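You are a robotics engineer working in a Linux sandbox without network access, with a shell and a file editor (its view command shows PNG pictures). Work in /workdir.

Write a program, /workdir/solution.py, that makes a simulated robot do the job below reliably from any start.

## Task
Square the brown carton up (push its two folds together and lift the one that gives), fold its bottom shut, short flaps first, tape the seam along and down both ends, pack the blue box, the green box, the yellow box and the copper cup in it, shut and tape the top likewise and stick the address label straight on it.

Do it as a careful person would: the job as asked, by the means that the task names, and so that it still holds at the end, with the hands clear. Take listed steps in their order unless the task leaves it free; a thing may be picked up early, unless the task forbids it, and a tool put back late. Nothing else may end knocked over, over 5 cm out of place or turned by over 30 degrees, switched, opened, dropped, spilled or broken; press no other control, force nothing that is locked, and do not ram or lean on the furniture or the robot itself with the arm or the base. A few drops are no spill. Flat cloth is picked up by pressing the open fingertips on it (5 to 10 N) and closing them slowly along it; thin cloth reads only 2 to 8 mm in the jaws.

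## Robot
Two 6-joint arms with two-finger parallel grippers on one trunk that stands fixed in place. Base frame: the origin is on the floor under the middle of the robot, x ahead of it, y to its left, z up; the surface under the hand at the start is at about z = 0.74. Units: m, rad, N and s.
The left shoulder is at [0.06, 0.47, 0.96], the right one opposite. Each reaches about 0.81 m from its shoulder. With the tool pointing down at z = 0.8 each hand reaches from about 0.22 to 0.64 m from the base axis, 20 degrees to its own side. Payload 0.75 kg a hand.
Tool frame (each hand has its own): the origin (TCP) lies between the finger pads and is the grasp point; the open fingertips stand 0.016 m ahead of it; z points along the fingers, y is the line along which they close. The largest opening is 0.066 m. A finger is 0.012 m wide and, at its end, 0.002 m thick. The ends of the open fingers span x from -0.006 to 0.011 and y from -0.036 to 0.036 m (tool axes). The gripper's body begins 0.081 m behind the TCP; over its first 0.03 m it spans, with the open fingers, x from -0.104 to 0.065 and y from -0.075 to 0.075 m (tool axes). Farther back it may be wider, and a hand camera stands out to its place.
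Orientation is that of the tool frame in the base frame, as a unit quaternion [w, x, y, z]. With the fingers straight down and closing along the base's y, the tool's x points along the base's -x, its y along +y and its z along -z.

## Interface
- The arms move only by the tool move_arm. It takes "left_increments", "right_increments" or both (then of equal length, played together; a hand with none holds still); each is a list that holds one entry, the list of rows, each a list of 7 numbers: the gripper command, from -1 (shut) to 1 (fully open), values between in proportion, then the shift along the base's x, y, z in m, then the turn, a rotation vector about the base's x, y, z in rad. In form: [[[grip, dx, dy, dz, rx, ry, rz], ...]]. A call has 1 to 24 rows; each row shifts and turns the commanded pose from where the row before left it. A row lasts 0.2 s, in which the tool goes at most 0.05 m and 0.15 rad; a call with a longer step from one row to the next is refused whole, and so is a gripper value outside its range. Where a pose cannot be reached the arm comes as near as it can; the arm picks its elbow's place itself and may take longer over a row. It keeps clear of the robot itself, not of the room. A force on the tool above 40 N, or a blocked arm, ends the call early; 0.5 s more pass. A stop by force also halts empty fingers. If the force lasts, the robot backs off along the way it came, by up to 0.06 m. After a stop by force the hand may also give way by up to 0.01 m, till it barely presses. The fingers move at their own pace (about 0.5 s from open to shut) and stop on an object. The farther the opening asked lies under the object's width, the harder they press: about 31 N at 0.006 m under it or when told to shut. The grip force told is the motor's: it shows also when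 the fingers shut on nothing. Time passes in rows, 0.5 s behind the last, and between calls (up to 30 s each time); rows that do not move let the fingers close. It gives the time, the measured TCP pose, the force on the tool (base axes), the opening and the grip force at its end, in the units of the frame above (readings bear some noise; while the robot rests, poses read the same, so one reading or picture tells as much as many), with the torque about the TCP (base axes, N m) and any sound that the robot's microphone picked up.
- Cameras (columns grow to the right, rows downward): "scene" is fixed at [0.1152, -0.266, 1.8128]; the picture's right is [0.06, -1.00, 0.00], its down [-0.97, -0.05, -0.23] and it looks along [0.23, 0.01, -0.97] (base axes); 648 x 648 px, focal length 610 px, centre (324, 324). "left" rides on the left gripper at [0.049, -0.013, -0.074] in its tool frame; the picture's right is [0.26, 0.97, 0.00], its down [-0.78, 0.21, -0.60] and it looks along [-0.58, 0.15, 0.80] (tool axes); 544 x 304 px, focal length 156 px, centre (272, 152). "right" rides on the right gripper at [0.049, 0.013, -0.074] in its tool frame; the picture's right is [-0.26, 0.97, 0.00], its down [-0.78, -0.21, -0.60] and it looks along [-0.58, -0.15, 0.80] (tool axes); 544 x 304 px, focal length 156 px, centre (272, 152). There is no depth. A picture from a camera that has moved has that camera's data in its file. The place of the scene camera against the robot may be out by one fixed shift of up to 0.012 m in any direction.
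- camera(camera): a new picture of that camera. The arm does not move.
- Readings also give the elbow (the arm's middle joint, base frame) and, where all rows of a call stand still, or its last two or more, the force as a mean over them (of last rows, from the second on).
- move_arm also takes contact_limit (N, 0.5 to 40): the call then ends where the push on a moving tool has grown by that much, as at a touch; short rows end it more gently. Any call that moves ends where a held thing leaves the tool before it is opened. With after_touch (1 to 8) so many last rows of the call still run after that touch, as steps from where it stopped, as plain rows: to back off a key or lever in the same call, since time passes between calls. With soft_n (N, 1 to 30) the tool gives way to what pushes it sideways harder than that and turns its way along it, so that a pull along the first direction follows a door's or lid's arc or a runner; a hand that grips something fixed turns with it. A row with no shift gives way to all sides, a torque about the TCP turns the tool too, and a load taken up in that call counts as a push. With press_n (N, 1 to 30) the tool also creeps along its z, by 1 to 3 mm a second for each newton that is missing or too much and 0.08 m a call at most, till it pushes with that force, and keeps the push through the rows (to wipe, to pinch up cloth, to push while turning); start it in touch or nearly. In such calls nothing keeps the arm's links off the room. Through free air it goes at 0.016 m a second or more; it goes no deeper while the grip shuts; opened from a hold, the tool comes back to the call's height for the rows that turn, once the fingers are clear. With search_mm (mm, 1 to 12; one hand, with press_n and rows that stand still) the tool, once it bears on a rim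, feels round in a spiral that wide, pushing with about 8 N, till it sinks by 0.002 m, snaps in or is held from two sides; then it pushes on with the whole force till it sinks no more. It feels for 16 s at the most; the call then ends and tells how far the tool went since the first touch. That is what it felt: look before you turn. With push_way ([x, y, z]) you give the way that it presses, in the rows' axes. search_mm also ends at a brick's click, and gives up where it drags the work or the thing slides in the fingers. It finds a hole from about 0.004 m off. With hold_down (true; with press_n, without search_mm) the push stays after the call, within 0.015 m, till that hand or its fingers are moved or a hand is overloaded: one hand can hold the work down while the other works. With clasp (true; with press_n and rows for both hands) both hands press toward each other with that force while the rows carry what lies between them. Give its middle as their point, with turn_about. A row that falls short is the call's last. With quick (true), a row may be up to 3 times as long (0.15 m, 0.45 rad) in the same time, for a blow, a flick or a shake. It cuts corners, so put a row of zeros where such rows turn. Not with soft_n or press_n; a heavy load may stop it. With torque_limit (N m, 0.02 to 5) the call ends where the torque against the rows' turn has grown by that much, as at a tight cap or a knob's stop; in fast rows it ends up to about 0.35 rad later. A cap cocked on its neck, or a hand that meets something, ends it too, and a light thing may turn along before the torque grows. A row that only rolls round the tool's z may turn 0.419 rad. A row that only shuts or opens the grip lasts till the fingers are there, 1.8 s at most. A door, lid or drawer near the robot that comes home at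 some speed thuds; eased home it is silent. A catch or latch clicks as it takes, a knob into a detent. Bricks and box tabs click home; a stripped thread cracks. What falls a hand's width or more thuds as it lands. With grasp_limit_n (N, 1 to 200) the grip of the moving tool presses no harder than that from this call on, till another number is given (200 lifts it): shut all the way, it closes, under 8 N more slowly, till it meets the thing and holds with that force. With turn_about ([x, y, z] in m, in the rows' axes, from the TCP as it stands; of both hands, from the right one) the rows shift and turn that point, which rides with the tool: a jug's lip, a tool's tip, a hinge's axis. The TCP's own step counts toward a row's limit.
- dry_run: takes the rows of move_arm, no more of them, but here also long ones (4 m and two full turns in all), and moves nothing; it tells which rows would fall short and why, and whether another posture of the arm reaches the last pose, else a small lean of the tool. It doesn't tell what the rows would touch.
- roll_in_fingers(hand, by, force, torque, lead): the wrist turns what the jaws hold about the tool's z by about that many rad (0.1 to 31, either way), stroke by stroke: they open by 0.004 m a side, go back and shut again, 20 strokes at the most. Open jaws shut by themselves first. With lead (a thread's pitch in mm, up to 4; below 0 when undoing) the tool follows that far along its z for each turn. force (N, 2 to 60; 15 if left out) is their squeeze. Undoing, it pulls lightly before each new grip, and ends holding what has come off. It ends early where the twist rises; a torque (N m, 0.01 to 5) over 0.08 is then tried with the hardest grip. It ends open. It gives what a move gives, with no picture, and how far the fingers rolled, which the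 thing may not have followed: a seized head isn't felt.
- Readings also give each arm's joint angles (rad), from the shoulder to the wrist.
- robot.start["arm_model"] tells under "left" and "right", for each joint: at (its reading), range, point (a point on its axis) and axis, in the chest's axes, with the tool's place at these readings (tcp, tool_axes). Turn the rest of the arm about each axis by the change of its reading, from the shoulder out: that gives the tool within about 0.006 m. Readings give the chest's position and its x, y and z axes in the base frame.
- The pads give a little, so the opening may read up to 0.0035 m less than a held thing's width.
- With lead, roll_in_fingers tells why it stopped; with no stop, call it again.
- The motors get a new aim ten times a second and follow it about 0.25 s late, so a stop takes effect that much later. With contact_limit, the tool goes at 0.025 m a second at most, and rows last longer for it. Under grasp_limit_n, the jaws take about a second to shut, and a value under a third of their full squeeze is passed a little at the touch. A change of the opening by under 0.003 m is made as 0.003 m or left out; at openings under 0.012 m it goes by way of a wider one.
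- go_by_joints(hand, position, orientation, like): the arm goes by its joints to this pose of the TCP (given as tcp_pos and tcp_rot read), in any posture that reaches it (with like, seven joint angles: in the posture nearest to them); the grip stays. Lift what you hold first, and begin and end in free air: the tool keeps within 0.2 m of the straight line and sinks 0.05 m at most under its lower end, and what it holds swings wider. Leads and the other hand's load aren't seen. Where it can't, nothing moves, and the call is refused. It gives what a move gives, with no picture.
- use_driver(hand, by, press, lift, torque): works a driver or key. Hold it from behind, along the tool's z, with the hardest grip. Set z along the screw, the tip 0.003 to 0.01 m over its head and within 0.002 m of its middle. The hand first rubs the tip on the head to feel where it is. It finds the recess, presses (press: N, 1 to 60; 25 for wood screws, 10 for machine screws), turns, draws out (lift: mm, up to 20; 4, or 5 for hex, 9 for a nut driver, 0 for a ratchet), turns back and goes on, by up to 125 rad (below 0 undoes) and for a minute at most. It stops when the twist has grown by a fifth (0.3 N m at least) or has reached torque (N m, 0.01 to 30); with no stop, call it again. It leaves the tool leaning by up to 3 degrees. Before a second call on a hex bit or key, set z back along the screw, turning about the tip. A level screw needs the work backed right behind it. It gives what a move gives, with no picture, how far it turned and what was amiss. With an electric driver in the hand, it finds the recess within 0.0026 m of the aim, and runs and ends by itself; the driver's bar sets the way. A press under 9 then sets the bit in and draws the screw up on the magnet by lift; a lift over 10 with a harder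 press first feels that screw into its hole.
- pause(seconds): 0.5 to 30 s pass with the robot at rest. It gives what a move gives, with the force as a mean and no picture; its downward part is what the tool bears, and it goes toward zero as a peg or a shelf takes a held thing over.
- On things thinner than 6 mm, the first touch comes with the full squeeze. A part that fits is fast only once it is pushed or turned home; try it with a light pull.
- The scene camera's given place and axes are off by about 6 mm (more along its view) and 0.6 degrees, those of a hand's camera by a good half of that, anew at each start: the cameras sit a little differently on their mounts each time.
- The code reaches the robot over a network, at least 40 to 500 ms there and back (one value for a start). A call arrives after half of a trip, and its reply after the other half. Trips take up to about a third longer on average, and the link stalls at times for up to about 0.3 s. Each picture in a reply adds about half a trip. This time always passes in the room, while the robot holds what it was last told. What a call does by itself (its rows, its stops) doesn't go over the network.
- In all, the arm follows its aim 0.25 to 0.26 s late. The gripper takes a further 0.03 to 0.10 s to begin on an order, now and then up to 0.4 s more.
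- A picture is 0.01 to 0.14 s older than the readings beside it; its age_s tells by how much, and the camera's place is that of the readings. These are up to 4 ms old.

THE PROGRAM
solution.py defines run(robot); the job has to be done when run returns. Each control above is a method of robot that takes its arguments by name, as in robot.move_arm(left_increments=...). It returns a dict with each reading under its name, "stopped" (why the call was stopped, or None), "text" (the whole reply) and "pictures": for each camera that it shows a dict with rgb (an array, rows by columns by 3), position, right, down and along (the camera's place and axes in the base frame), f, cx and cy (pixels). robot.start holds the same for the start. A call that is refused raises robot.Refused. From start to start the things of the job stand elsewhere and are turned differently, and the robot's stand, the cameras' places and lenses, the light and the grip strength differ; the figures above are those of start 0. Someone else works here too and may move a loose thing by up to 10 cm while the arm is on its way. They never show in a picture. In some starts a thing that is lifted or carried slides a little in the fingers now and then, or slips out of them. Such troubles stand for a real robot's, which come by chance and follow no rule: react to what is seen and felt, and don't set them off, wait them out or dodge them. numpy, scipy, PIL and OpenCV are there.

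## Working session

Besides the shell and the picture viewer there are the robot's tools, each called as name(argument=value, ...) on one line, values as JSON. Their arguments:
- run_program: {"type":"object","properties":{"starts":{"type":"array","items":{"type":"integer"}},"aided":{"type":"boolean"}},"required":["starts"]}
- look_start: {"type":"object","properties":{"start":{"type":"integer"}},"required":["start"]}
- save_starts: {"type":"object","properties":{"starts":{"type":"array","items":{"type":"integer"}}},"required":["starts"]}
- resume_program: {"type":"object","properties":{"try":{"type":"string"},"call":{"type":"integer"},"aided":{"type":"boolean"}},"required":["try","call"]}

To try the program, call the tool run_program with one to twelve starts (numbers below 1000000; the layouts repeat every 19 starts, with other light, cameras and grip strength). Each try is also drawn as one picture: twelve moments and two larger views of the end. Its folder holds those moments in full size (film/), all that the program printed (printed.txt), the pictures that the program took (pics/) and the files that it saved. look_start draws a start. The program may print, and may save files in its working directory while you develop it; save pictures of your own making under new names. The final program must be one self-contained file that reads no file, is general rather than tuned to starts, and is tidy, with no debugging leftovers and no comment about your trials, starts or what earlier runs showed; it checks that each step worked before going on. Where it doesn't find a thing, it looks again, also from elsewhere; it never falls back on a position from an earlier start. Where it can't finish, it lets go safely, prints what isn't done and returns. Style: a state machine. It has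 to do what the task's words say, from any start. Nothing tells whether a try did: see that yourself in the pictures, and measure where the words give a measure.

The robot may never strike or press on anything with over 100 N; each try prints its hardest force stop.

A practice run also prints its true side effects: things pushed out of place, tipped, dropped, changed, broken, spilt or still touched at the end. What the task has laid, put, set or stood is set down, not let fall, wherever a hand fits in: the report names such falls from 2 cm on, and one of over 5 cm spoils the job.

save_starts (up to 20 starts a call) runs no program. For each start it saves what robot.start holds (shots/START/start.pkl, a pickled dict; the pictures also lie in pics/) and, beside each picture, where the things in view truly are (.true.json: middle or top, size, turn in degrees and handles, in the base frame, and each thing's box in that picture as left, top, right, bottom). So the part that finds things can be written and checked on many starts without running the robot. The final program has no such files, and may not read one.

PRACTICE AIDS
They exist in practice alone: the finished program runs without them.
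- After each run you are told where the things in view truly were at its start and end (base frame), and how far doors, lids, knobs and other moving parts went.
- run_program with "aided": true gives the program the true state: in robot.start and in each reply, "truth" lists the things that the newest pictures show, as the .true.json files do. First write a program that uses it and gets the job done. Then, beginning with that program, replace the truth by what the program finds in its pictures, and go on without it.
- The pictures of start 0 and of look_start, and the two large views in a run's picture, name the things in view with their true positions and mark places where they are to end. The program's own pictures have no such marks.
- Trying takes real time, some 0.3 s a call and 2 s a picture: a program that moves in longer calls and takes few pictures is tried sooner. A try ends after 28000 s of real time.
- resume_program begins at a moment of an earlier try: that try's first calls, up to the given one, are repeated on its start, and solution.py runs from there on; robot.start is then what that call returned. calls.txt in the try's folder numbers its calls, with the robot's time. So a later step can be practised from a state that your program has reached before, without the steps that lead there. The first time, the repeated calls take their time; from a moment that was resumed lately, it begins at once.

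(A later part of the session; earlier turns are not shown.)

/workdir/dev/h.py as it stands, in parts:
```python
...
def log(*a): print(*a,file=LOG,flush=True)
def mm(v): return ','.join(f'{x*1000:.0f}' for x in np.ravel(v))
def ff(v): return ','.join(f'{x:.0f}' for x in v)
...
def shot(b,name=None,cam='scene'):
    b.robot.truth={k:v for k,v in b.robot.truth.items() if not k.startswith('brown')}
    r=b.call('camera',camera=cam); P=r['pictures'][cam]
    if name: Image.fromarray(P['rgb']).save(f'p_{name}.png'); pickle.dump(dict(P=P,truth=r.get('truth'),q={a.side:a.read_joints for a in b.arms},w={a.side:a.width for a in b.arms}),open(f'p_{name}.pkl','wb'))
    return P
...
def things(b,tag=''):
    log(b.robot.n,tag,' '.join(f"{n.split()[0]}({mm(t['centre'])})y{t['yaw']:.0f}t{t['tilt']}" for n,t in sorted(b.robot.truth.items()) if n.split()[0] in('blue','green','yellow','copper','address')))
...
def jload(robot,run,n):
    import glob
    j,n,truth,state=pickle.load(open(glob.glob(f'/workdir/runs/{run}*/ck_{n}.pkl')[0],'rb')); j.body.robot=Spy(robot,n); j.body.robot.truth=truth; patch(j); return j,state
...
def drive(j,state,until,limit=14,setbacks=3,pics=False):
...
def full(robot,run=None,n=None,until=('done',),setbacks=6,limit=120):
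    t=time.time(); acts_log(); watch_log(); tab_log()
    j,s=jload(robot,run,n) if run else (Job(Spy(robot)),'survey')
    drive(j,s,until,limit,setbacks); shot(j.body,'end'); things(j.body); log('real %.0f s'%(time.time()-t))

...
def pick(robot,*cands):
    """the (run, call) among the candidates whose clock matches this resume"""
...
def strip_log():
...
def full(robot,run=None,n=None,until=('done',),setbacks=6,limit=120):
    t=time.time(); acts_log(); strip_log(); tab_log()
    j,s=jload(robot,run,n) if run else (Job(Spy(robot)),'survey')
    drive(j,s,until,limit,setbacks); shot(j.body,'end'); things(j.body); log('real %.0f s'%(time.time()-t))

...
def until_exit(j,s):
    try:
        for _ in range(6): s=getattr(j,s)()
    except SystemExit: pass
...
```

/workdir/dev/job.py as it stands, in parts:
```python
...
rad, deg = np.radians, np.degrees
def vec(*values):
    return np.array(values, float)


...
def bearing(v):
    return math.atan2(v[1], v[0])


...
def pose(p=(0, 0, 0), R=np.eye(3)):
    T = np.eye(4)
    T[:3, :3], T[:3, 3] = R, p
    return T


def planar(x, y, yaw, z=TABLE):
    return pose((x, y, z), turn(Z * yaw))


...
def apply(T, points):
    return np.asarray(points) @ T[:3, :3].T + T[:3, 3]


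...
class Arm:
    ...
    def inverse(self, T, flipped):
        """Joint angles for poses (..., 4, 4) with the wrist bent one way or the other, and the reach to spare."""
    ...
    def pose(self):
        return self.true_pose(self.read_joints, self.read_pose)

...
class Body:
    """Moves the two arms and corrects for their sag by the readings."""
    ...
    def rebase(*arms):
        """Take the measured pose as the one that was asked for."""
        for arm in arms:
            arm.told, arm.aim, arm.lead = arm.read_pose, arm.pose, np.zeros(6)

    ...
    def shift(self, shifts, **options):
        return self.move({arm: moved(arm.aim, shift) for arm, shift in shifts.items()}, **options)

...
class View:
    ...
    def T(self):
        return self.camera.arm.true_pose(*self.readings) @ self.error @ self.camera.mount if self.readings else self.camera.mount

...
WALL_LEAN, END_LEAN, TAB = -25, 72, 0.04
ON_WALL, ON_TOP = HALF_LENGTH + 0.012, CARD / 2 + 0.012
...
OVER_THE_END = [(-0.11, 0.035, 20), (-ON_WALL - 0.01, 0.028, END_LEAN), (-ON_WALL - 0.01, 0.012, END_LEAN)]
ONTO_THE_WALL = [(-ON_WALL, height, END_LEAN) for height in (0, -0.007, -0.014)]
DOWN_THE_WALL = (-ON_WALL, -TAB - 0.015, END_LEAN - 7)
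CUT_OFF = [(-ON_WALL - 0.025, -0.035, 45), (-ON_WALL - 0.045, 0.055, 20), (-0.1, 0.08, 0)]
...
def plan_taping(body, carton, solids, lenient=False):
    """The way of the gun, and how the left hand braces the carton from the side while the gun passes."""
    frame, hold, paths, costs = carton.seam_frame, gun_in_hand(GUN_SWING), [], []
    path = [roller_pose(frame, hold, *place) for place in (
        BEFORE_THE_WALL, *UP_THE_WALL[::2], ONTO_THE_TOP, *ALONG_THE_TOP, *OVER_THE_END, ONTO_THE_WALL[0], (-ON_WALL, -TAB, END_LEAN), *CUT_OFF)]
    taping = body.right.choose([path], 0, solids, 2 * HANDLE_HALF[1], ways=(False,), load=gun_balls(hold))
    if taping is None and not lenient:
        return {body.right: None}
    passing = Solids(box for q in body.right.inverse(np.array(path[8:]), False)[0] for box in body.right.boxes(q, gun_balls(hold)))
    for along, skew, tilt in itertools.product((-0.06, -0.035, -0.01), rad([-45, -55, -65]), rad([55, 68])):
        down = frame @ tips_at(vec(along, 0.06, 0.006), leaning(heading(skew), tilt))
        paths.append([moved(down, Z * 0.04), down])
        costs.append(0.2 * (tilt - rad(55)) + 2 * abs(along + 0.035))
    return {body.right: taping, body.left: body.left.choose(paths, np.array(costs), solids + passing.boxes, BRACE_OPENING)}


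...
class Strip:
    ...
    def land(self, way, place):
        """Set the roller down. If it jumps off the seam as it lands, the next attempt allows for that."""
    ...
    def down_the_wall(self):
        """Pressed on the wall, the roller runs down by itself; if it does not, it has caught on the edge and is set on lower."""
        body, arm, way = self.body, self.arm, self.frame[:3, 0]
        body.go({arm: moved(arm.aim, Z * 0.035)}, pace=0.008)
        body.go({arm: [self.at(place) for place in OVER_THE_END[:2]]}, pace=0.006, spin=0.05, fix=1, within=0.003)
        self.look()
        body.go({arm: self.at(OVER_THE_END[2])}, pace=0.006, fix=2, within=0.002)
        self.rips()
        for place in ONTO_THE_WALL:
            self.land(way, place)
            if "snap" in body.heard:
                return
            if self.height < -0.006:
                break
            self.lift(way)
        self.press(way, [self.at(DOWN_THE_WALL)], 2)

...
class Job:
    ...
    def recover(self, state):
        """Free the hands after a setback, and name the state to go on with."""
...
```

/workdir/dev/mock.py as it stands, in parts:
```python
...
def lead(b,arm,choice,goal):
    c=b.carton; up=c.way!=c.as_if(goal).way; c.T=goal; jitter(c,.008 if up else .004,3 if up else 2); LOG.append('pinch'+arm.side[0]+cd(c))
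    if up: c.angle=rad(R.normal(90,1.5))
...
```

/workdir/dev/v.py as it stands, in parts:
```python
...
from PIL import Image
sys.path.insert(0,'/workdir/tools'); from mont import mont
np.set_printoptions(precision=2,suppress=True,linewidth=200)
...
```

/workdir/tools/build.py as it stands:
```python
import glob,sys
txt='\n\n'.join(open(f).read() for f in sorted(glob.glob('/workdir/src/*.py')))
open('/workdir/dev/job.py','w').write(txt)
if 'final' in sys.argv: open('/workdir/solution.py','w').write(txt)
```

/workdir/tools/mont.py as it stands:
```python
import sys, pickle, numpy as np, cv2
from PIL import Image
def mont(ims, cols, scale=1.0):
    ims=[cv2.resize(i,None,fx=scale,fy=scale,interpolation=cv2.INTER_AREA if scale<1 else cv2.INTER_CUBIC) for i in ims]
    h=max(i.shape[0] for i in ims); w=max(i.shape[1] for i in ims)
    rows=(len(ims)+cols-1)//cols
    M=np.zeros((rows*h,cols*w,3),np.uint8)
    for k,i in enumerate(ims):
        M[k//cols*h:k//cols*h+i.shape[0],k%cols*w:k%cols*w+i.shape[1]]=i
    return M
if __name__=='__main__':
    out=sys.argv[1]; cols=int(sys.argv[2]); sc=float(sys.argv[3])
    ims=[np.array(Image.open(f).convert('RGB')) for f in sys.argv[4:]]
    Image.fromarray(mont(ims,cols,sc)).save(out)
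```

```bash
cd /workdir
cat >> dev/h.py <<'E'
def clasp_joints(j):
    """after each call of a clasp: left/right miss and force in the carton's first frame, the left joints against the wanted ones"""
    b=j.body; lead=J.clasp_and_lead; pl=Body.play; cl=Body.clasp; G={}
    def clasp(s,goals,*a): G.update(goals); log('--'); cl(s,goals,*a)
    def led(bench,plan,path):
        F=np.linalg.inv(planar(*path[0][:2,3],bearing(path[0][:3,0]),path[0][2,3])); c0={}; G.update({a:plan[a].poses[1] for a in plan}); on=[]
        def play(s,tracks,**o):
            r=pl(s,tracks,**o)
            if o.get('clasp') or on:
                on.append(1); T=b.robot.truth; P={n:vec(*T['brown carton'+n]['centre']) for n in(' left wall',' right wall') if 'brown carton'+n in T}
                c0.update({n:p for n,p in P.items() if n not in c0}); a=b.left
                log(s.robot.n,*[f"{a.side[0]} e{mm(F[:3,:3]@(a.pose-G[a])[:3,3])} F{ff(F[:3,:3]@a.force)}" for a in b.arms],'dq',ff(deg(a.joints-a.inverse(G[a],a.flipped)[0])),'|',*[mm(F[:3,:3]@(P[n]-c0[n])) for n in P],'' if r else 'STOP')
            return r
        Body.play=play; Body.clasp=clasp
        try: lead(bench,plan,path); log('OK')
        except Setback as e: log('SETBACK',e); shot(b,'fail'); shot(b,'faill','left')
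        raise SystemExit
    J.clasp_and_lead=led
E
cat > solution.py <<'E'
import sys; sys.path.insert(0,'/workdir/dev')
from h import *
def run(robot):
    r,n=pick(robot,('171_start133',747),('171_start139',487),('171_start145',630),('171_start139',548))
    if r=='171_start133':
        j,s=jload(robot,r,n); clasp_joints(j); until_exit(j,s)
    elif n==548:
        strip_log(); j,_=jload(robot,r,'sb548'); s=j.recover('tape'); a=j.body.right; log(s,ff(deg(a.joints)),mm(a.pose[:3,3]))
        drive(j,s,('pack',),12,4); shot(j.body,'end'); things(j.body)
    else:
        full(robot,r,n,until=('pack',),setbacks=4)
E
python3 tools/build.py
```

```text
(no output)
```

resume_program(try="171_start133", call=747, aided=true)

```text
start 133: the program ran to its end; ended at 1229 s after 33 calls; force stops 0; side effects: spares carton right is still touched; spares carton left is still touched; picture: runs/173_start133/film.png
truly, at the start (base frame, m): brown carton middle [0.371, -0.263, 0.742], turned -81.0 degrees; blue box middle [0.393, 0.156, 0.756], turned 113.0 degrees; brown carton inside top [0.327, -0.271, 0.818], turned -81.0 degrees; green box middle [0.287, -0.033, 0.754], turned 15.0 degrees; yellow box middle [0.393, -0.022, 0.752], turned 109.0 degrees; copper cup middle [0.239, 0.062, 0.761], turned 165.0 degrees; address label middle [0.525, 0.078, 0.815], turned -94.0 degrees; brown carton back wall middle [0.395, -0.411, 0.751], turned to 178.0 degrees (shut 90.0, open 0.0); brown carton back bottom flap middle [0.308, -0.426, 0.751], turned to 0.0 degrees (shut 90.0, open 0.0); brown carton back top flap middle [0.483, -0.396, 0.751], turned to 0.0 degrees (shut 90.0, open 0.0); brown carton front bottom flap middle [0.283, -0.278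, 0.742], turned to 0.0 degrees (shut 90.0, open 0.0); brown carton left wall middle [0.365, -0.229, 0.748], turned to 2.0 degrees (shut 90.0, open 0.0); brown carton left bottom flap middle [0.281, -0.243, 0.748], turned to 0.0 degrees (shut 90.0, open 0.0); brown carton front top flap middle [0.458, -0.249, 0.742], turned to 0.0 degrees (shut 90.0, open 0.0); brown carton left top flap middle [0.449, -0.215, 0.748], turned to 0.0 degrees (shut 90.0, open 0.0); label feeder middle [0.551, 0.076, 0.777], turned -94.0 degrees
truly, at the end (base frame, m): brown carton middle [0.328, -0.303, 0.868], turned -36.0 degrees; blue box middle [0.393, 0.156, 0.756], turned 113.0 degrees; brown carton inside top [0.372, -0.241, 0.913], turned -36.0 degrees; green box middle [0.269, 0.202, 0.754], turned 120.0 degrees; yellow box middle [0.34, 0.276, 0.752], turned 0.0 degrees; copper cup middle [0.435, 0.273, 0.761], turned 153.0 degrees; address label middle [0.525, 0.078, 0.815], turned -94.0 degrees; brown carton left wall middle [0.285, -0.177, 0.866], turned to 87.4 degrees (shut 90.0, open 0.0); brown carton left bottom flap middle [0.314, -0.2, 0.914], turned to 89.7 degrees (shut 90.0, open 0.0); brown carton right wall middle [0.466, -0.309, 0.87], turned to 87.4 degrees (shut 90.0, open 0.0); brown carton right bottom flap middle [0.435, -0.285, 0.916], turned to 89.7 degrees (shut 90.0, open 0.0); brown carton front bottom flap middle [0.349, -0.272, 0.919], turned to 90.0 degrees (shut 90.0, open 0.0); brown carton left top flap middle [0.286, -0.178, 0.781], turned to 0.0 degrees (shut 90.0, open 0.0); brown carton back bottom flap middle [0.4, -0.213, 0.919], turned to 90.0 degrees (shut 90.0, open 0.0); brown carton right top flap middle [0.467, -0.31, 0.785],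 turned to -0.0 degrees (shut 90.0, open 0.0); brown carton back wall middle [0.423, -0.183, 0.868], turned to 92.6 degrees (shut 90.0, open 0.0)
truly, parts that move: brown carton back wall turns from 90 (shut) to 0 (open) degrees: 178 at the start, 92.5 to 178 on the way, 92.6 at the end; brown carton back bottom flap turns from 90 (shut) to 0 (open) degrees: 0 at the start, 0 to 90.3 on the way, 90 at the end; brown carton back top flap turns from 90 (shut) to 0 (open) degrees: 0 at the start, 0 to 0 on the way, 0 at the end; brown carton front bottom flap turns from 90 (shut) to 0 (open) degrees: 0 at the start, 0 to 90.1 on the way, 90 at the end; brown carton left wall turns from 90 (shut) to 0 (open) degrees: 2 at the start, 2 to 87.5 on the way, 87.4 at the end; brown carton left bottom flap turns from 90 (shut) to 0 (open) degrees: 0 at the start, 0 to 90 on the way, 89.7 at the end; brown carton front top flap turns from 90 (shut) to 0 (open) degrees: 0 at the start, 0 to 1 on the way, 0.9 at the end; brown carton left top flap turns from 90 (shut) to 0 (open) degrees: 0 at the start, 0 to 0 on the way, 0 at the end
```

resume_program(try="171_start139", call=548, aided=true)

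```text
start 139: the program ran to its end; ended at 1395 s after 381 calls; force stops 0; side effects: none; picture: runs/174_start139/film.png
truly, at the start (base frame, m): brown carton middle [0.404, -0.076, 0.742], turned -85.0 degrees; blue box middle [0.508, 0.161, 0.756], turned -2.0 degrees; brown carton inside top [0.359, -0.08, 0.818], turned -85.0 degrees; green box middle [0.279, 0.096, 0.754], turned -139.0 degrees; yellow box middle [0.394, 0.172, 0.752], turned 152.0 degrees; copper cup middle [0.222, 0.193, 0.761], turned -90.0 degrees; address label middle [0.4, 0.306, 0.815], turned -93.0 degrees; label feeder middle [0.426, 0.305, 0.777], turned -93.0 degrees; brown carton left bottom flap middle [0.316, -0.048, 0.748], turned to 0.0 degrees (shut 90.0, open 0.0); brown carton front bottom flap middle [0.315, -0.084, 0.742], turned to 0.0 degrees (shut 90.0, open 0.0); brown carton back bottom flap middle [0.328, -0.233, 0.751], turned to 0.0 degrees (shut 90.0, open 0.0); brown carton left wall middle [0.401, -0.041, 0.748], turned to 2.0 degrees (shut 90.0, open 0.0); brown carton back wall middle [0.416, -0.225, 0.751], turned to 178.0 degrees (shut 90.0, open 0.0); brown carton left top flap middle [0.486, -0.034, 0.748], turned to 0.0 degrees (shut 90.0, open 0.0); brown carton front top flap middle [0.492, -0.069, 0.742], turned to 0.0 degrees (shut 90.0, open 0.0); brown carton back top flap middle [0.505, -0.218, 0.751], turned to 0.0 degrees (shut 90.0, open 0.0)
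truly, at the end (base frame, m): brown carton middle [0.31, -0.264, 0.866], turned -42.0 degrees; blue box middle [0.554, 0.274, 0.756], turned 91.0 degrees; brown carton inside top [0.362, -0.207, 0.911], turned -42.0 degrees; green box middle [0.292, 0.347, 0.754], turned 179.0 degrees; yellow box middle [0.293, 0.277, 0.752], turned -1.0 degrees; copper cup middle [0.222, 0.193, 0.761], turned -90.0 degrees; address label middle [0.4, 0.307, 0.815], turned -93.0 degrees; red tape gun middle [0.388, -0.444, 0.769], turned -8.0 degrees; brown carton front top flap middle [0.31, -0.264, 0.778], turned to -0.0 degrees (shut 90.0, open 0.0); brown carton front bottom flap middle [0.336, -0.235, 0.917], turned to 90.1 degrees (shut 90.0, open 0.0); brown carton right wall middle [0.447, -0.284, 0.866], turned to 87.4 degrees (shut 90.0, open 0.0); brown carton right top flap middle [0.447, -0.284, 0.782], turned to 0.0 degrees (shut 90.0, open 0.0); brown carton right bottom flap middle [0.42, -0.257, 0.913], turned to 90.0 degrees (shut 90.0, open 0.0); brown carton left bottom flap middle [0.308, -0.16, 0.913], turned to 90.0 degrees (shut 90.0, open 0.0); brown carton back bottom flap middle [0.392, -0.183, 0.917], turned to 90.3 degrees (shut 90.0, open 0.0); brown carton left wall middle [0.281, -0.134, 0.866], turned to 87.4 degrees (shut 90.0, open 0.0)
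truly, parts that move: brown carton left bottom flap turns from 90 (shut) to 0 (open) degrees: 0 at the start, 0 to 153.5 on the way, 90 at the end; brown carton front bottom flap turns from 90 (shut) to 0 (open) degrees: 0 at the start, -3.6 to 90.3 on the way, 90.1 at the end; brown carton back bottom flap turns from 90 (shut) to 0 (open) degrees: 0 at the start, -8.2 to 90.4 on the way, 90.3 at the end; brown carton left wall turns from 90 (shut) to 0 (open) degrees: 2 at the start, 2 to 135 on the way, 87.4 at the end; brown carton back wall turns from 90 (shut) to 0 (open) degrees: 178 at the start, 45 to 178 on the way, 92.6 at the end; brown carton left top flap turns from 90 (shut) to 0 (open) degrees: 0 at the start, 0 to 0 on the way, -0 at the end; brown carton front top flap turns from 90 (shut) to 0 (open) degrees: 0 at the start, -1.1 to 8.2 on the way, -0 at the end; brown carton back top flap turns from 90 (shut) to 0 (open) degrees: 0 at the start, -0.8 to 5.7 on the way, 1.1 at the end
```

resume_program(try="171_start145", call=630, aided=true)

```text
start 145: the program ran to its end; ended at 1152 s after 189 calls; force stops 1, the hardest at 40 N; side effects: spares carton back bottom is still touched; spares carton front bottom is still touched; picture: runs/175_start145/film.png
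truly, at the start (base frame, m): brown carton middle [0.324, -0.21, 0.742], turned -83.0 degrees; blue box middle [0.406, -0.032, 0.756], turned -15.0 degrees; brown carton inside top [0.28, -0.216, 0.818], turned -83.0 degrees; green box middle [0.276, -0.026, 0.754], turned 15.0 degrees; yellow box middle [0.541, -0.006, 0.752], turned -147.0 degrees; copper cup middle [0.266, 0.07, 0.761], turned -95.0 degrees; address label middle [0.438, 0.145, 0.815], turned -76.0 degrees; label feeder middle [0.464, 0.151, 0.777], turned -76.0 degrees; brown carton left top flap middle [0.404, -0.164, 0.748], turned to 0.0 degrees (shut 90.0, open 0.0); brown carton left wall middle [0.319, -0.175, 0.748], turned to 2.0 degrees (shut 90.0, open 0.0); brown carton back wall middle [0.344, -0.359, 0.751], turned to 178.0 degrees (shut 90.0, open 0.0); brown carton back bottom flap middle [0.255, -0.37, 0.751], turned to 0.0 degrees (shut 90.0, open 0.0); brown carton front bottom flap middle [0.236, -0.222, 0.742], turned to 0.0 degrees (shut 90.0, open 0.0); brown carton left bottom flap middle [0.235, -0.186, 0.748], turned to 0.0 degrees (shut 90.0, open 0.0); brown carton back top flap middle [0.432, -0.347, 0.751], turned to 0.0 degrees (shut 90.0, open 0.0); brown carton front top flap middle [0.412, -0.199, 0.742], turned to 0.0 degrees (shut 90.0, open 0.0)
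truly, at the end (base frame, m): brown carton middle [0.291, -0.267, 0.866], turned -46.0 degrees; blue box middle [0.267, 0.347, 0.756], turned -120.0 degrees; brown carton inside top [0.346, -0.213, 0.911], turned -46.0 degrees; green box middle [0.435, 0.299, 0.754], turned -1.0 degrees; yellow box middle [0.318, 0.16, 0.752], turned -120.0 degrees; copper cup middle [0.339, 0.277, 0.761], turned -103.0 degrees; address label middle [0.438, 0.145, 0.815], turned -76.0 degrees; brown carton left bottom flap middle [0.293, -0.157, 0.913], turned to 90.0 degrees (shut 90.0, open 0.0); brown carton back bottom flap middle [0.369, -0.181, 0.917], turned to 90.3 degrees (shut 90.0, open 0.0); brown carton left wall middle [0.265, -0.131, 0.866], turned to 92.3 degrees (shut 90.0, open 0.0); brown carton front bottom flap middle [0.318, -0.24, 0.917], turned to 90.3 degrees (shut 90.0, open 0.0); brown carton back wall middle [0.396, -0.154, 0.866], turned to 87.7 degrees (shut 90.0, open 0.0); brown carton right bottom flap middle [0.394, -0.264, 0.913], turned to 90.0 degrees (shut 90.0, open 0.0); red tape gun middle [0.38, -0.788, 0.769], turned 62.0 degrees; brown carton left top flap middle [0.265, -0.131, 0.781], turned to 0.5 degrees (shut 90.0, open 0.0); brown carton back top flap middle [0.396, -0.155, 0.778], turned to 1.2 degrees (shut 90.0, open 0.0)
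truly, parts that move: brown carton left top flap turns from 90 (shut) to 0 (open) degrees: 0 at the start, 0 to 0.6 on the way, 0.5 at the end; brown carton left wall turns from 90 (shut) to 0 (open) degrees: 2 at the start, 2 to 135 on the way, 92.3 at the end; brown carton back wall turns from 90 (shut) to 0 (open) degrees: 178 at the start, 45 to 178 on the way, 87.7 at the end; brown carton back bottom flap turns from 90 (shut) to 0 (open) degrees: 0 at the start, -6.5 to 90.3 on the way, 90.3 at the end; brown carton front bottom flap turns from 90 (shut) to 0 (open) degrees: 0 at the start, -1.2 to 90.3 on the way, 90.3 at the end; brown carton left bottom flap turns from 90 (shut) to 0 (open) degrees: 0 at the start, 0 to 151.1 on the way, 90 at the end; brown carton back top flap turns from 90 (shut) to 0 (open) degrees: 0 at the start, -1.7 to 2.2 on the way, 1.2 at the end; brown carton front top flap turns from 90 (shut) to 0 (open) degrees: 0 at the start, -1.3 to 9.4 on the way, -0.5 at the end
```

```bash
cd /workdir; for d in runs/17[3-5]*; do echo "== $d"; grep -v "heard: rip\|   look" $d/log.txt | cut -c1-190 | head -70; done
```

```text
== runs/173_start133
772 l e1,-11,-7 F-18,10,2 r e-1,3,6 F18,4,-6 dq 0,2,-3,2,0,-3 | 0,0,0 0,0,0 
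--
773 l e0,-12,-13 F-9,-3,-2 r e-2,3,2 F23,5,-7 dq 1,3,-3,2,0,-2 | -1,-2,0 -1,-1,2 
774 l e-0,-10,-16 F-5,-14,-3 r e-3,1,3 F15,0,-2 dq 1,3,-3,2,0,-2 | -2,-3,0 -2,-2,3 
775 l e-0,-9,-16 F-15,-9,-6 r e-3,1,5 F18,-0,-1 dq 0,2,-3,2,0,-3 | -2,-1,0 -2,-2,4 
776 l e1,-8,-11 F-6,-18,-9 r e-2,1,5 F17,-3,2 dq 0,2,-2,2,-0,-2 | -1,-2,3 -1,-2,4 
777 l e1,-8,-11 F-4,-24,-12 r e-2,1,4 F20,-1,4 dq 0,2,-2,1,0,-1 | -1,-1,3 -1,-2,4 
  ! 778 move_arm stopped in row 5 (left hand): the arm was blocked (hand on something outside); the command []
778 l e4,19,-33 F-8,7,1 r e4,1,0 F8,3,-3 dq -1,2,2,-3,-1,2 | 4,11,0 5,-2,-1 STOP
SETBACK the hands are held back
== runs/174_start139
return_gun -13,19,48,65,102,-22 513,-397,1247
557 return_gun
574 check_tape
    578 seen C(351,-164) y-42 r0 a88/88 s90,90,0,0 l54,53,1,2 [kb53 fb53 lb90 rb89] err cart(2,2;1)
578 fold_long
    579 seen C(351,-164) y-42 r0 a88/88 s90,90,0,0 l53,53,1,1 [kb53 fb53 lb90 rb89] err cart(2,2;1)
593 fetch_gun
606 tape
    703 ['heard: snap, rip']
    705 ['heard: snap']
707 return_gun
723 check_tape
    727 seen C(352,-160) y-44 r0 a87/87 s90,90,0,0 l90,90,2,2 [kb90 fb90 lb90 rb90] err cart(1,1;0)
743 fold_long
    744 seen C(351,-160) y-44 r0 a87/87 s90,90,0,0 l90,90,2,2 [kb90 fb90 lb90 rb90] err cart(1,1;0)
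758 fold_long
    762 seen C(362,-205) y-41 r0 a87/87 s90,90,0,0 l90,90,-1,3 [kb90 fb90 lb90 rb90] err cart(3,1;1)
776 fetch_gun
791 tape
    908 ['heard: snap, rip']
    910 ['heard: snap']
912 return_gun
928 END check_tape cart(2,2;0) labe(-1,3;1) tape(-9,23;9) blue(2,4;-1) gree(0,3;1) yell(-1,1;1) copp(-1,2;-77) leaf(7,4;-2)
929  address(400,307,815)y-93t0 blue(554,274,756)y91t0 copper(222,193,761)y-90t0 green(292,347,754)y179t0 yellow(293,277,752)y-1t0
== runs/175_start145
630 check_tape
    635 seen C(311,-116) y-29 r0 a93/89 s90,90,0,0 l90,90,-4,0 [kb90 fb90 lb90 rb90] err cart(2,-0;1)
   tape 0 scene .........................##
635 fold_long
    636 seen C(311,-116) y-29 r0 a93/89 s90,90,0,0 l90,90,-4,0 [kb90 fb90 lb90 rb90] err cart(2,-0;1)
  > 636 slide right carton
650 fold_long
    654 seen C(359,-226) y-40 r0 a93/92 s90,90,0,0 l90,90,-5,1 [kb90 fb90 lb90 rb90] err cart(3,-0;-0)
669 fetch_gun
  SETBACK 674 the tape gun is not where it was ['fetch_gun', 'take_gun', 'look_closely']
683 check_flaps
690 fold_long
    733 seen C(353,-220) y-43 r0 a93/92 s90,90,0,0 l90,90,-7,-0 [kb90 fb90 lb90 rb90] err cart(2,0;0)
  SETBACK 733 the tape gun is not to be seen ['fold_long', 'refresh', 'refresh', 'hunt']
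  ! 738 move_arm  ['right hand out of reach, approached as far as the arm can: row 3 (row 3: joint 5 at its end (1 is at the shoulder); short by 0.004 m and 0.0 rad)']
738 check_flaps
744 fold_long
    751 seen C(353,-220) y-43 r0 a93/92 s90,90,0,0 l90,90,-9,0 [kb90 fb90 lb90 rb90] err cart(2,0;0)
765 fetch_gun
  SETBACK 779 the tape gun is not between the fingers ['fetch_gun', 'take_gun']
788 check_flaps
795 fold_long
    796 seen C(347,-211) y-45 r0 a93/92 s90,90,0,0 l90,90,-10,-1 [kb90 fb90 lb90 rb90] err cart(2,-0;-0)
811 fetch_gun
  SETBACK 817 the tape gun is not where it was ['fetch_gun', 'take_gun', 'look_closely']
818 END fetch_gun cart(2,0;1) labe(-0,4;0) tape(50,33;-53) blue(1,3;0) gree(1,3;1) yell(-2,-2;0) copp(-2,2;-78) leaf(6,0;-2)
819  address(438,145,815)y-76t0 blue(267,347,756)y-120t0 copper(339,277,761)y-103t0 green(435,299,754)y-1t0 yellow(318,160,752)y-120t0
real 199 s
```

```bash
cd /workdir
cat > /tmp/a.py <<'E'
import glob,re
for d in sorted(glob.glob('/workdir/runs/174_*')+glob.glob('/workdir/runs/171_*')+glob.glob('/workdir/runs/168_*')):
    L=open(d+'/log.txt').read().splitlines()
    for i,l in enumerate(L):
        if re.match(r'\d+ return_gun',l):
            s=max(k for k in range(i) if re.match(r'\d+ \w+$',L[k]))
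            if not L[s].endswith('tape'): continue
            seg=L[s:i]; k=[n for n,x in enumerate(seg) if ' ln7' in x or ' ln6' in x]
            if not k: continue
            o=[]
            for x in seg[k[0]-3:]:
                m=re.match(r'\s+look \d+ (\S+) .*true y (\S+)',x)
                o.append(m[1] if m else re.sub(r".*heard: (.*)'\]",r'<\1>',x).strip()[:30])
            tabs=[x.split()[-1].count('#') for x in L[i:i+8] if re.match(r'\s+tape \d (left|right)',x)]
            nxt=[x.split()[1] for x in L[i+1:] if re.match(r'\d+ \w+$',x)][1:2]
            print(d[14:].replace('_start','/'),*o,tabs,*nxt)
E
python3 /tmp/a.py; tools/py tools/mont.py /tmp/m.png 2 0.9 runs/173_start133/p_fail.png runs/173_start133/p_faill.png
```

```text
168/115 <rip> -91,0,12 <rip> -136,-3,30 <rip> -126,4,-27 <rip> <snap> [26, 7] fold_long
168/115 <rip> -89,4,12 <rip> -135,-5,26 <rip> -127,7,-31 <rip> <snap> [26, 17] pack
168/115 -63,-1,12 <rip, rip> -95,-4,13 -137,5,29 <rip> -126,-4,-35 <rip> <snap, rip> <snap> [26, 17] label
168/116 <rip> -90,-0,12 <rip> -135,-3,30 <rip> -126,9,-28 -147,17,-32 -126,-7,-12 <rip> <snap> [19, 17] pack
168/117 -65,-4,11 <rip, rip> -96,-0,12 -136,-4,30 <rip> -125,3,-22 <rip> <snap> [26, 26] pack
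168/117 -66,-1,10 <rip, rip> -98,3,11 -136,3,27 <rip> -125,-3,-31 <rip, snap, rip> <snap> [26, 26] label
168/118 -65,-1,10 <rip, rip> -96,-2,10 -135,-4,26 <rip, rip> -129,10,-35 <rip> -154,-10,-44 -105,-10,7 -127,-10,7 -107,18,8 -127,19,5 <rip> -128,-2,-26 <snap> [26, 15] pack
168/118 -66,-3,11 <rip, rip> -95,0,12 -135,0,29 <rip> -119,2,2 -139,-1,-1 -127,-1,-32 <rip, snap, rip> <rip> <snap> [26, 17] label
168/119 -65,-3,13 <rip, rip> -96,1,13 -131,3,26 <rip> -126,3,-27 <rip> <snap> [26, 26] pack
168/119 -64,-1,12 <rip, rip> -99,2,13 -132,3,30 <rip> -125,-2,-26 <rip> <snap> [26, 26] label
168/121 -66,-2,13 <rip, rip> -97,1,12 -135,-2,28 <rip> -126,1,-23 <snap> [19, 15] pack
168/122 -64,-1,12 <rip, rip> -97,0,13 -137,1,30 <rip> -129,9,-32 -150,12,-34 <rip> -121,-7,5 -141,-8,4 <rip> -127,23,-11 -148,6,-12 -127,-6,-8 <rip> <snap> [26, 17] pack
168/122 -62,1,11 <rip, rip> -98,-1,13 -137,0,30 <rip> -127,0,-30 <rip, snap, rip> <snap> [26, 17] label
168/124 -67,0,13 <rip, rip> -95,-0,13 -137,9,27 <rip> -127,5,-29 <rip> <snap> [26, 18] pack
168/124 -65,1,11 <rip, rip> -97,-0,13 -135,7,26 <rip> -127,2,-30 <rip, snap, rip> <snap> [26, 19] label
168/126 -66,-0,12 <rip, rip> -95,-0,12 -137,-0,29 <rip> -126,11,-33 -147,-1,-36 -108,-9,11 -126,-8,11 <rip> -126,5,-11 <snap> [18, 18] pack
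168/126 -65,-0,12 <rip, rip> -97,-1,12 -135,6,28 -125,-7,-31 <rip, snap, rip> <snap> [26, 17] label
171/133 -66,-1,13 <rip, rip> -95,0,12 -132,4,26 <rip> -126,11,-32 -149,12,-33 <rip> -108,-10,13 -126,-13,14 <rip> -125,3,-14 <rip> <snap> [19, 17] pack
171/137 -66,-2,14 <rip, rip> -98,-0,13 -131,1,30 <rip> -127,6,-30 <rip> <snap> [26, 8] fold_long
171/137 -65,-2,12 <rip, rip> -96,2,12 -133,10,26 <rip> -126,-1,-33 <rip> <snap> [26, 16] pack
171/137 -65,0,13 <rip, rip> -98,-0,13 -132,10,30 <rip> -127,-5,-36 <rip> <snap, rip> <snap> [26, 17] label
171/140 <rip> -94,-0,12 <rip> -135,1,30 <rip> -128,15,-35 -149,17,-35 -125,-15,0 -147,-9,-3 <rip> -122,7,5 -141,8,3 <rip> -126,0,-22 <snap> [19, 16] pack
171/140 -66,-1,10 <rip, rip> -97,-0,11 -138,2,27 <rip> -125,3,-35 <rip, snap, rip> <snap> [26, 17] label
171/142 -65,0,12 <rip, rip> -98,-2,14 -130,7,24 <rip> -125,19,-29 -152,18,-30 -106,-8,12 -127,-20,11 <rip> -124,12,-20 -149,12,-20 -123,-10,-9 -151,-5,-10 <rip> -123,-3,-9 <rip> <snap> [20, 19] pack
171/142 <rip, rip> -98,1,12 <rip> -126,-3,27 -125,5,-41 <snap, rip> <snap> [21, 17] fold_long
171/142 -68,0,12 <rip, rip> -95,-1,12 -132,0,27 <rip> -126,6,-42 <snap, rip> <snap> [26, 17] label
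171/144 -65,-1,9 <rip, rip> -94,-0,10 -138,3,27 <rip> -127,-1,-21 <rip, rip> <snap> [26, 17] pack
171/144 -63,1,9 <rip, rip> -99,-0,11 -138,-3,29 <rip> -126,-0,-29 <rip, snap, rip> <snap> [26, 18] label
171/145 -94,-1,13 <rip> <rip> -128,-2,28 <rip> -126,1,-27 <snap> [18] pack
171/146 -66,-0,12 <rip, rip> -98,-2,13 -133,-0,27 <rip> -127,12,-28 -149,18,-33 -125,-22,-0 -145,-22,-3 <rip> -119,8,6 -139,8,3 <rip> -125,-3,-14 <snap> [18, 17] pack
171/146 -64,-0,12 <rip, rip> -96,0,12 -135,-1,30 <rip> -127,11,-29 -149,5,-33 -108,-11,14 -128,-6,17 <rip> -125,6,-16 <rip> <snap> [18, 17] label
171/148 <rip, rip> -95,2,14 <rip> -130,1,23 <rip> -128,10,-31 -148,12,-32 <rip> -127,-9,-12 -150,-7,-14 <rip> -110,1,14 -131,1,11 <rip> -127,1,-24 <snap> [17, 26] pack
171/148 -64,-0,12 <rip, rip> -94,2,12 -137,1,27 <rip> -127,-2,-31 <rip, snap, rip> <snap> [26, 26] label
171/149 -65,-1,12 <rip, rip> -97,1,14 -137,1,28 <rip> -129,-1,-28 <rip> <snap> [26, 18] pack
171/149 -63,0,13 <rip, rip> -96,0,14 -137,4,29 <rip> -129,-2,-30 <rip, snap, rip> <snap> [26, 17] label
171/150 -65,3,11 <rip, rip> -100,7,12 -135,-9,28 -119,0,5 -139,-1,3 <rip> -126,-0,-31 <snap> [18, 17] pack
171/150 -69,-1,12 <rip, rip> -96,0,13 -135,-2,26 <rip> -125,1,-21 <rip, snap, rip> <snap> [26, 18] label
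171/151 -66,-1,13 <rip, rip> -95,-0,12 -134,0,26 -127,1,-33 <rip> <snap> [26, 17] pack
171/151 -64,-0,12 <rip, rip> -97,1,12 -136,0,29 -126,-5,-36 <snap, rip, snap, rip> <snap> [11, 18] fold_long
171/151 -65,-1,12 <rip, rip> -96,1,12 -137,0,28 <rip> -126,0,-37 <rip, snap, rip> <snap> [26, 17] labelTraceback (most recent call last):
  File "/tmp/a.py", line 6, in <module>
    s=max(k for k in range(i) if re.match(r'\d+ \w+$',L[k]))
ValueError: max() iterable argument is empty
```

View /tmp/m.png

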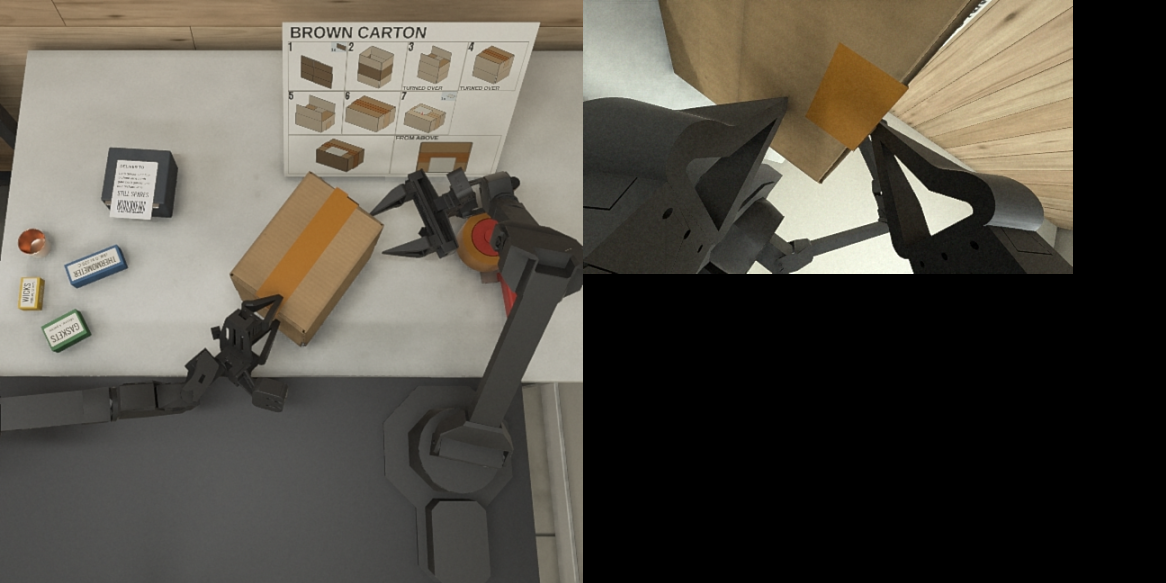

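```bash
cd /workdir; grep -n "" runs/174_start139/log.txt | grep -B9 -A2 "snap, rip" | cut -c1-110; sed -n 1,60p src/62_flaps.py | head -5; grep -n "def tab_log" -A12 dev/h.py | cut -c1-200
```

```text
24:   look 674 -8,-2,12 ln-5 tl-0 sw42 true y -1 (c -5,0,-0) aside 0
25:    675 ['heard: rip']
26:   look 678 -36,-1,12 ln-5 tl-0 sw42 true y -1 (c -6,0,0) aside 0
27:    679 ['heard: rip, rip']
28:   look 682 -65,1,12 ln-5 tl-0 sw42 true y 2 (c -5,1,-1) aside 0
29:    683 ['heard: rip, rip']
30:   look 686 -94,0,12 ln-5 tl1 sw41 true y 1 (c -6,-0,0) aside 0
31:   look 694 -132,3,21 ln74 tl1 sw41 true y 4 (c -4,-1,1) aside 0
32:   look 702 -126,-0,-31 ln64 tl1 sw41 true y -4 (c -1,-3,1) aside 0
33:    703 ['heard: snap, rip']
34:    705 ['heard: snap']
35:707 return_gun
--
59:   look 879 -8,7,13 ln-4 tl-0 sw41 true y 7 (c -5,0,-1) aside 9
60:    880 ['heard: rip']
61:   look 883 -37,9,12 ln-5 tl-0 sw41 true y 8 (c -4,-0,-0) aside 9
62:    884 ['heard: rip']
63:   look 887 -64,9,11 ln-5 tl0 sw41 true y 10 (c -6,1,0) aside 9
64:    888 ['heard: rip, rip']
65:   look 891 -94,9,11 ln-5 tl0 sw41 true y 7 (c -6,-0,0) aside 9
66:   look 899 -133,13,25 ln73 tl2 sw42 true y 14 (c -5,1,2) aside 9
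67:   look 907 -125,2,-42 ln66 tl-1 sw40 true y -1 (c -2,-1,0) aside 9
68:    908 ['heard: snap, rip']
69:    910 ['heard: snap']
70:912 return_gun
# ---------------------------------------------------------------- folding flaps

# The way of the shut fingertips round a short flap's hinge: inwards, upwards and their tilt. The card springs back
# by some 60 degrees, so the flap is bent that far into the carton.
SHORT_STROKE = [(-0.035, 0.11, 45), (-0.03, 0.04, 45), (-0.005, 0.048, 45), (0.02, 0.043, 45), (0.03, 0.02, 45),
129:def tab_log():
130-    ts=J.tape_shows
131-    def shows(view,carton,line):
132-        r=ts(view,carton,line); k=len([f for f in __import__('os').listdir('.') if f.startswith('p_tab')]); log('   tape',k,view.camera.name,''.join('#' if x else '.' for x in r))
133-        if view.camera.arm:
134-            P=np.array([[(line[0][0],a,-d) for a in np.arange(-.08,.08,.001)] for d in np.arange(-.01,.11,.001)])
135-            im=(sample(view.rgb,view.project(apply(carton.seam_frame,P)))*330).clip(0,255).astype(np.uint8); im[10::10,:6]=255; Image.fromarray(im).save(f'p_tab{k}.png')
136-        return r
137-    J.tape_shows=shows
138-
139-def acts_log():
140-    import os
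141-    def wrapf(n):
```

```bash
cd /workdir; cat > /tmp/e.py <<'E'
import sys; sys.path.insert(0,'/workdir/tools'); from sub import *
sub('65','''ONTO_THE_WALL = [(-ON_WALL, height, END_LEAN) for height in (0, -0.007, -0.014)]
''','','''*OVER_THE_END, ONTO_THE_WALL[0], (-ON_WALL''','''*OVER_THE_END, (-ON_WALL, 0, END_LEAN), (-ON_WALL''',
'''"""Pressed on the wall, the roller runs down by itself; if it does not, it has caught on the edge and is set on lower."""''',
'''"""Pressed on the wall, the roller runs down by itself. If it does not, it has caught on the edge and is set on lower;
        if it does before the tape has taken, it is set on higher."""''',
'''        for place in ONTO_THE_WALL:
            self.land(way, place)
''','''        height = 0
        for _ in range(5):
            self.land(way, (-ON_WALL, height, END_LEAN))
''','''            if self.height < -0.006:
                break
''','''            if self.height < -0.006 and "rip" in body.heard:
                break
            height += 0.002 if self.height < -0.006 else -0.007
''')
E
python3 /tmp/e.py; python3 tools/build.py; cat > solution.py <<'E'
import sys; sys.path.insert(0,'/workdir/dev')
from h import *
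def run(robot):
    j,s=jload(robot,'171_start133',747); b=j.body; w=j.bench; cl=Body.clasp
    F=np.linalg.inv(planar(*w.carton.T[:2,3],bearing(w.carton.T[:3,0]),w.carton.T[2,3])); out=-w.carton.T[:3,0]*np.sign(-w.carton.T[1,0])
    def show(tag,G):
        T=b.robot.truth; a=b.left
        log(tag,f"l e{mm(F[:3,:3]@(a.pose-G)[:3,3])} F{ff(F[:3,:3]@a.force)} M{a.moment.round(2)} r F{ff(F[:3,:3]@b.right.force)} q",ff(deg(a.joints)),'w',mm([a.width]),'|',*[mm(apply(F,vec(*T['brown carton'+n]['centre']))) for n in(' left wall',' right wall') if 'brown carton'+n in T])
    def clasp(s,goals,*a):
        G=goals[b.left]
        try: cl(s,goals,*a); log('no failure')
        except Setback: pass
        show('stuck',G); shot(b,'s0'); shot(b,'s1','left'); shot(b,'s2','right')
        b.rebase(*b.arms); b.shift({b.right:-out*0.03},pace=0.005); show('right off',G)
        for k in range(5):
            b.rebase(b.left); r=b.shift({b.left:out*0.005},pace=0.005); show(f'left out {r}',G)
        raise SystemExit
    Body.clasp=clasp; until_exit(j,s)
E
```

```text
(no output)
```

resume_program(try="171_start133", call=747, aided=true)

```text
start 133: the program ran to its end; ended at 1241 s after 41 calls; force stops 0; side effects: none; picture: runs/176_start133/film.png
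truly, at the start (base frame, m): brown carton middle [0.371, -0.263, 0.742], turned -81.0 degrees; blue box middle [0.393, 0.156, 0.756], turned 113.0 degrees; brown carton inside top [0.327, -0.271, 0.818], turned -81.0 degrees; green box middle [0.287, -0.033, 0.754], turned 15.0 degrees; yellow box middle [0.393, -0.022, 0.752], turned 109.0 degrees; copper cup middle [0.239, 0.062, 0.761], turned 165.0 degrees; address label middle [0.525, 0.078, 0.815], turned -94.0 degrees; brown carton back wall middle [0.395, -0.411, 0.751], turned to 178.0 degrees (shut 90.0, open 0.0); brown carton back bottom flap middle [0.308, -0.426, 0.751], turned to 0.0 degrees (shut 90.0, open 0.0); brown carton back top flap middle [0.483, -0.396, 0.751], turned to 0.0 degrees (shut 90.0, open 0.0); brown carton front bottom flap middle [0.283, -0.278, 0.742], turned to 0.0 degrees (shut 90.0, open 0.0); brown carton left wall middle [0.365, -0.229, 0.748], turned to 2.0 degrees (shut 90.0, open 0.0); brown carton left bottom flap middle [0.281, -0.243, 0.748], turned to 0.0 degrees (shut 90.0, open 0.0); brown carton front top flap middle [0.458, -0.249, 0.742], turned to 0.0 degrees (shut 90.0, open 0.0); brown carton left top flap middle [0.449, -0.215, 0.748], turned to 0.0 degrees (shut 90.0, open 0.0); label feeder middle [0.551, 0.076, 0.777], turned -94.0 degrees
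truly, at the end (base frame, m): brown carton middle [0.338, -0.313, 0.866], turned -36.0 degrees; blue box middle [0.393, 0.156, 0.756], turned 113.0 degrees; brown carton inside top [0.383, -0.251, 0.911], turned -36.0 degrees; green box middle [0.269, 0.202, 0.754], turned 120.0 degrees; yellow box middle [0.34, 0.276, 0.752], turned 0.0 degrees; copper cup middle [0.435, 0.273, 0.761], turned 153.0 degrees; address label middle [0.525, 0.078, 0.815], turned -94.0 degrees; brown carton left wall middle [0.296, -0.186, 0.866], turned to 87.4 degrees (shut 90.0, open 0.0); brown carton right wall middle [0.476, -0.319, 0.866], turned to 87.4 degrees (shut 90.0, open 0.0); brown carton left bottom flap middle [0.325, -0.21, 0.913], turned to 89.7 degrees (shut 90.0, open 0.0); brown carton right bottom flap middle [0.446, -0.295, 0.913], turned to 89.7 degrees (shut 90.0, open 0.0); brown carton left top flap middle [0.296, -0.186, 0.782], turned to 0.0 degrees (shut 90.0, open 0.0); brown carton right top flap middle [0.476, -0.319, 0.782], turned to -0.0 degrees (shut 90.0, open 0.0); brown carton front bottom flap middle [0.36, -0.282, 0.917], turned to 90.0 degrees (shut 90.0, open 0.0); brown carton back bottom flap middle [0.411, -0.224, 0.917], turned to 90.0 degrees (shut 90.0, open 0.0); brown carton front top flap middle [0.338, -0.312, 0.778], turned to 0.9 degrees (shut 90.0, open 0.0)
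truly, parts that move: brown carton back wall turns from 90 (shut) to 0 (open) degrees: 178 at the start, 92.6 to 178 on the way, 92.6 at the end; brown carton back bottom flap turns from 90 (shut) to 0 (open) degrees: 0 at the start, 0 to 90.1 on the way, 90 at the end; brown carton back top flap turns from 90 (shut) to 0 (open) degrees: 0 at the start, 0 to 0 on the way, 0 at the end; brown carton front bottom flap turns from 90 (shut) to 0 (open) degrees: 0 at the start, 0 to 90 on the way, 90 at the end; brown carton left wall turns from 90 (shut) to 0 (open) degrees: 2 at the start, 2 to 87.5 on the way, 87.4 at the end; brown carton left bottom flap turns from 90 (shut) to 0 (open) degrees: 0 at the start, 0 to 89.8 on the way, 89.7 at the end; brown carton front top flap turns from 90 (shut) to 0 (open) degrees: 0 at the start, 0 to 1 on the way, 0.9 at the end; brown carton left top flap turns from 90 (shut) to 0 (open) degrees: 0 at the start, 0 to 0 on the way, 0 at the end
```

```bash
cd /workdir; d=$(ls -d runs/176*); cut -c1-190 $d/log.txt; tools/py tools/mont.py /tmp/m.png 2 1 $d/p_s1.png $d/p_s2.png $d/p_s0.png
```

```text
stuck l e1,-11,-8 F-9,-21,-13 M[ 0.52  0.91 -0.09] r F22,-1,3 q 84,49,62,97,-35,-156 w 66 | -106,-32,0 115,-2,6
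right off l e18,13,-4 F-2,-16,-14 M[ 0.31  0.75 -0.4 ] r F11,-1,3 q 81,49,62,96,-35,-156 w 65 | -85,-15,1 139,-3,2
left out True l e18,17,-9 F15,-27,-16 M[ 0.22  0.62 -0.52] r F10,-3,3 q 81,49,64,95,-35,-155 w 65 | -85,-14,1 139,-4,2
  ! 784 move_arm stopped in row 1 (left hand): the arm was blocked (hand on something outside); the command []
left out False l e17,18,-12 F-6,4,-1 M[ 0.03  0.02 -0.05] r F0,-0,0 q 81,49,64,95,-35,-155 w 64 | -86,-16,-1 138,-3,3
left out True l e14,18,-16 F9,-7,-2 M[-0.07  0.16 -0.18] r F-1,-1,-0 q 81,49,64,94,-35,-154 w 64 | -86,-15,-1 137,-4,-1
left out True l e8,19,-27 F11,-10,-6 M[-0.05  0.17 -0.25] r F-1,-0,0 q 82,49,66,93,-35,-153 w 64 | -86,-15,-1 137,-4,-1
left out True l e4,20,-27 F12,-9,-5 M[-0.04  0.15 -0.19] r F-0,-1,0 q 82,48,68,92,-35,-151 w 64 | -86,-15,-1 137,-4,-1
```

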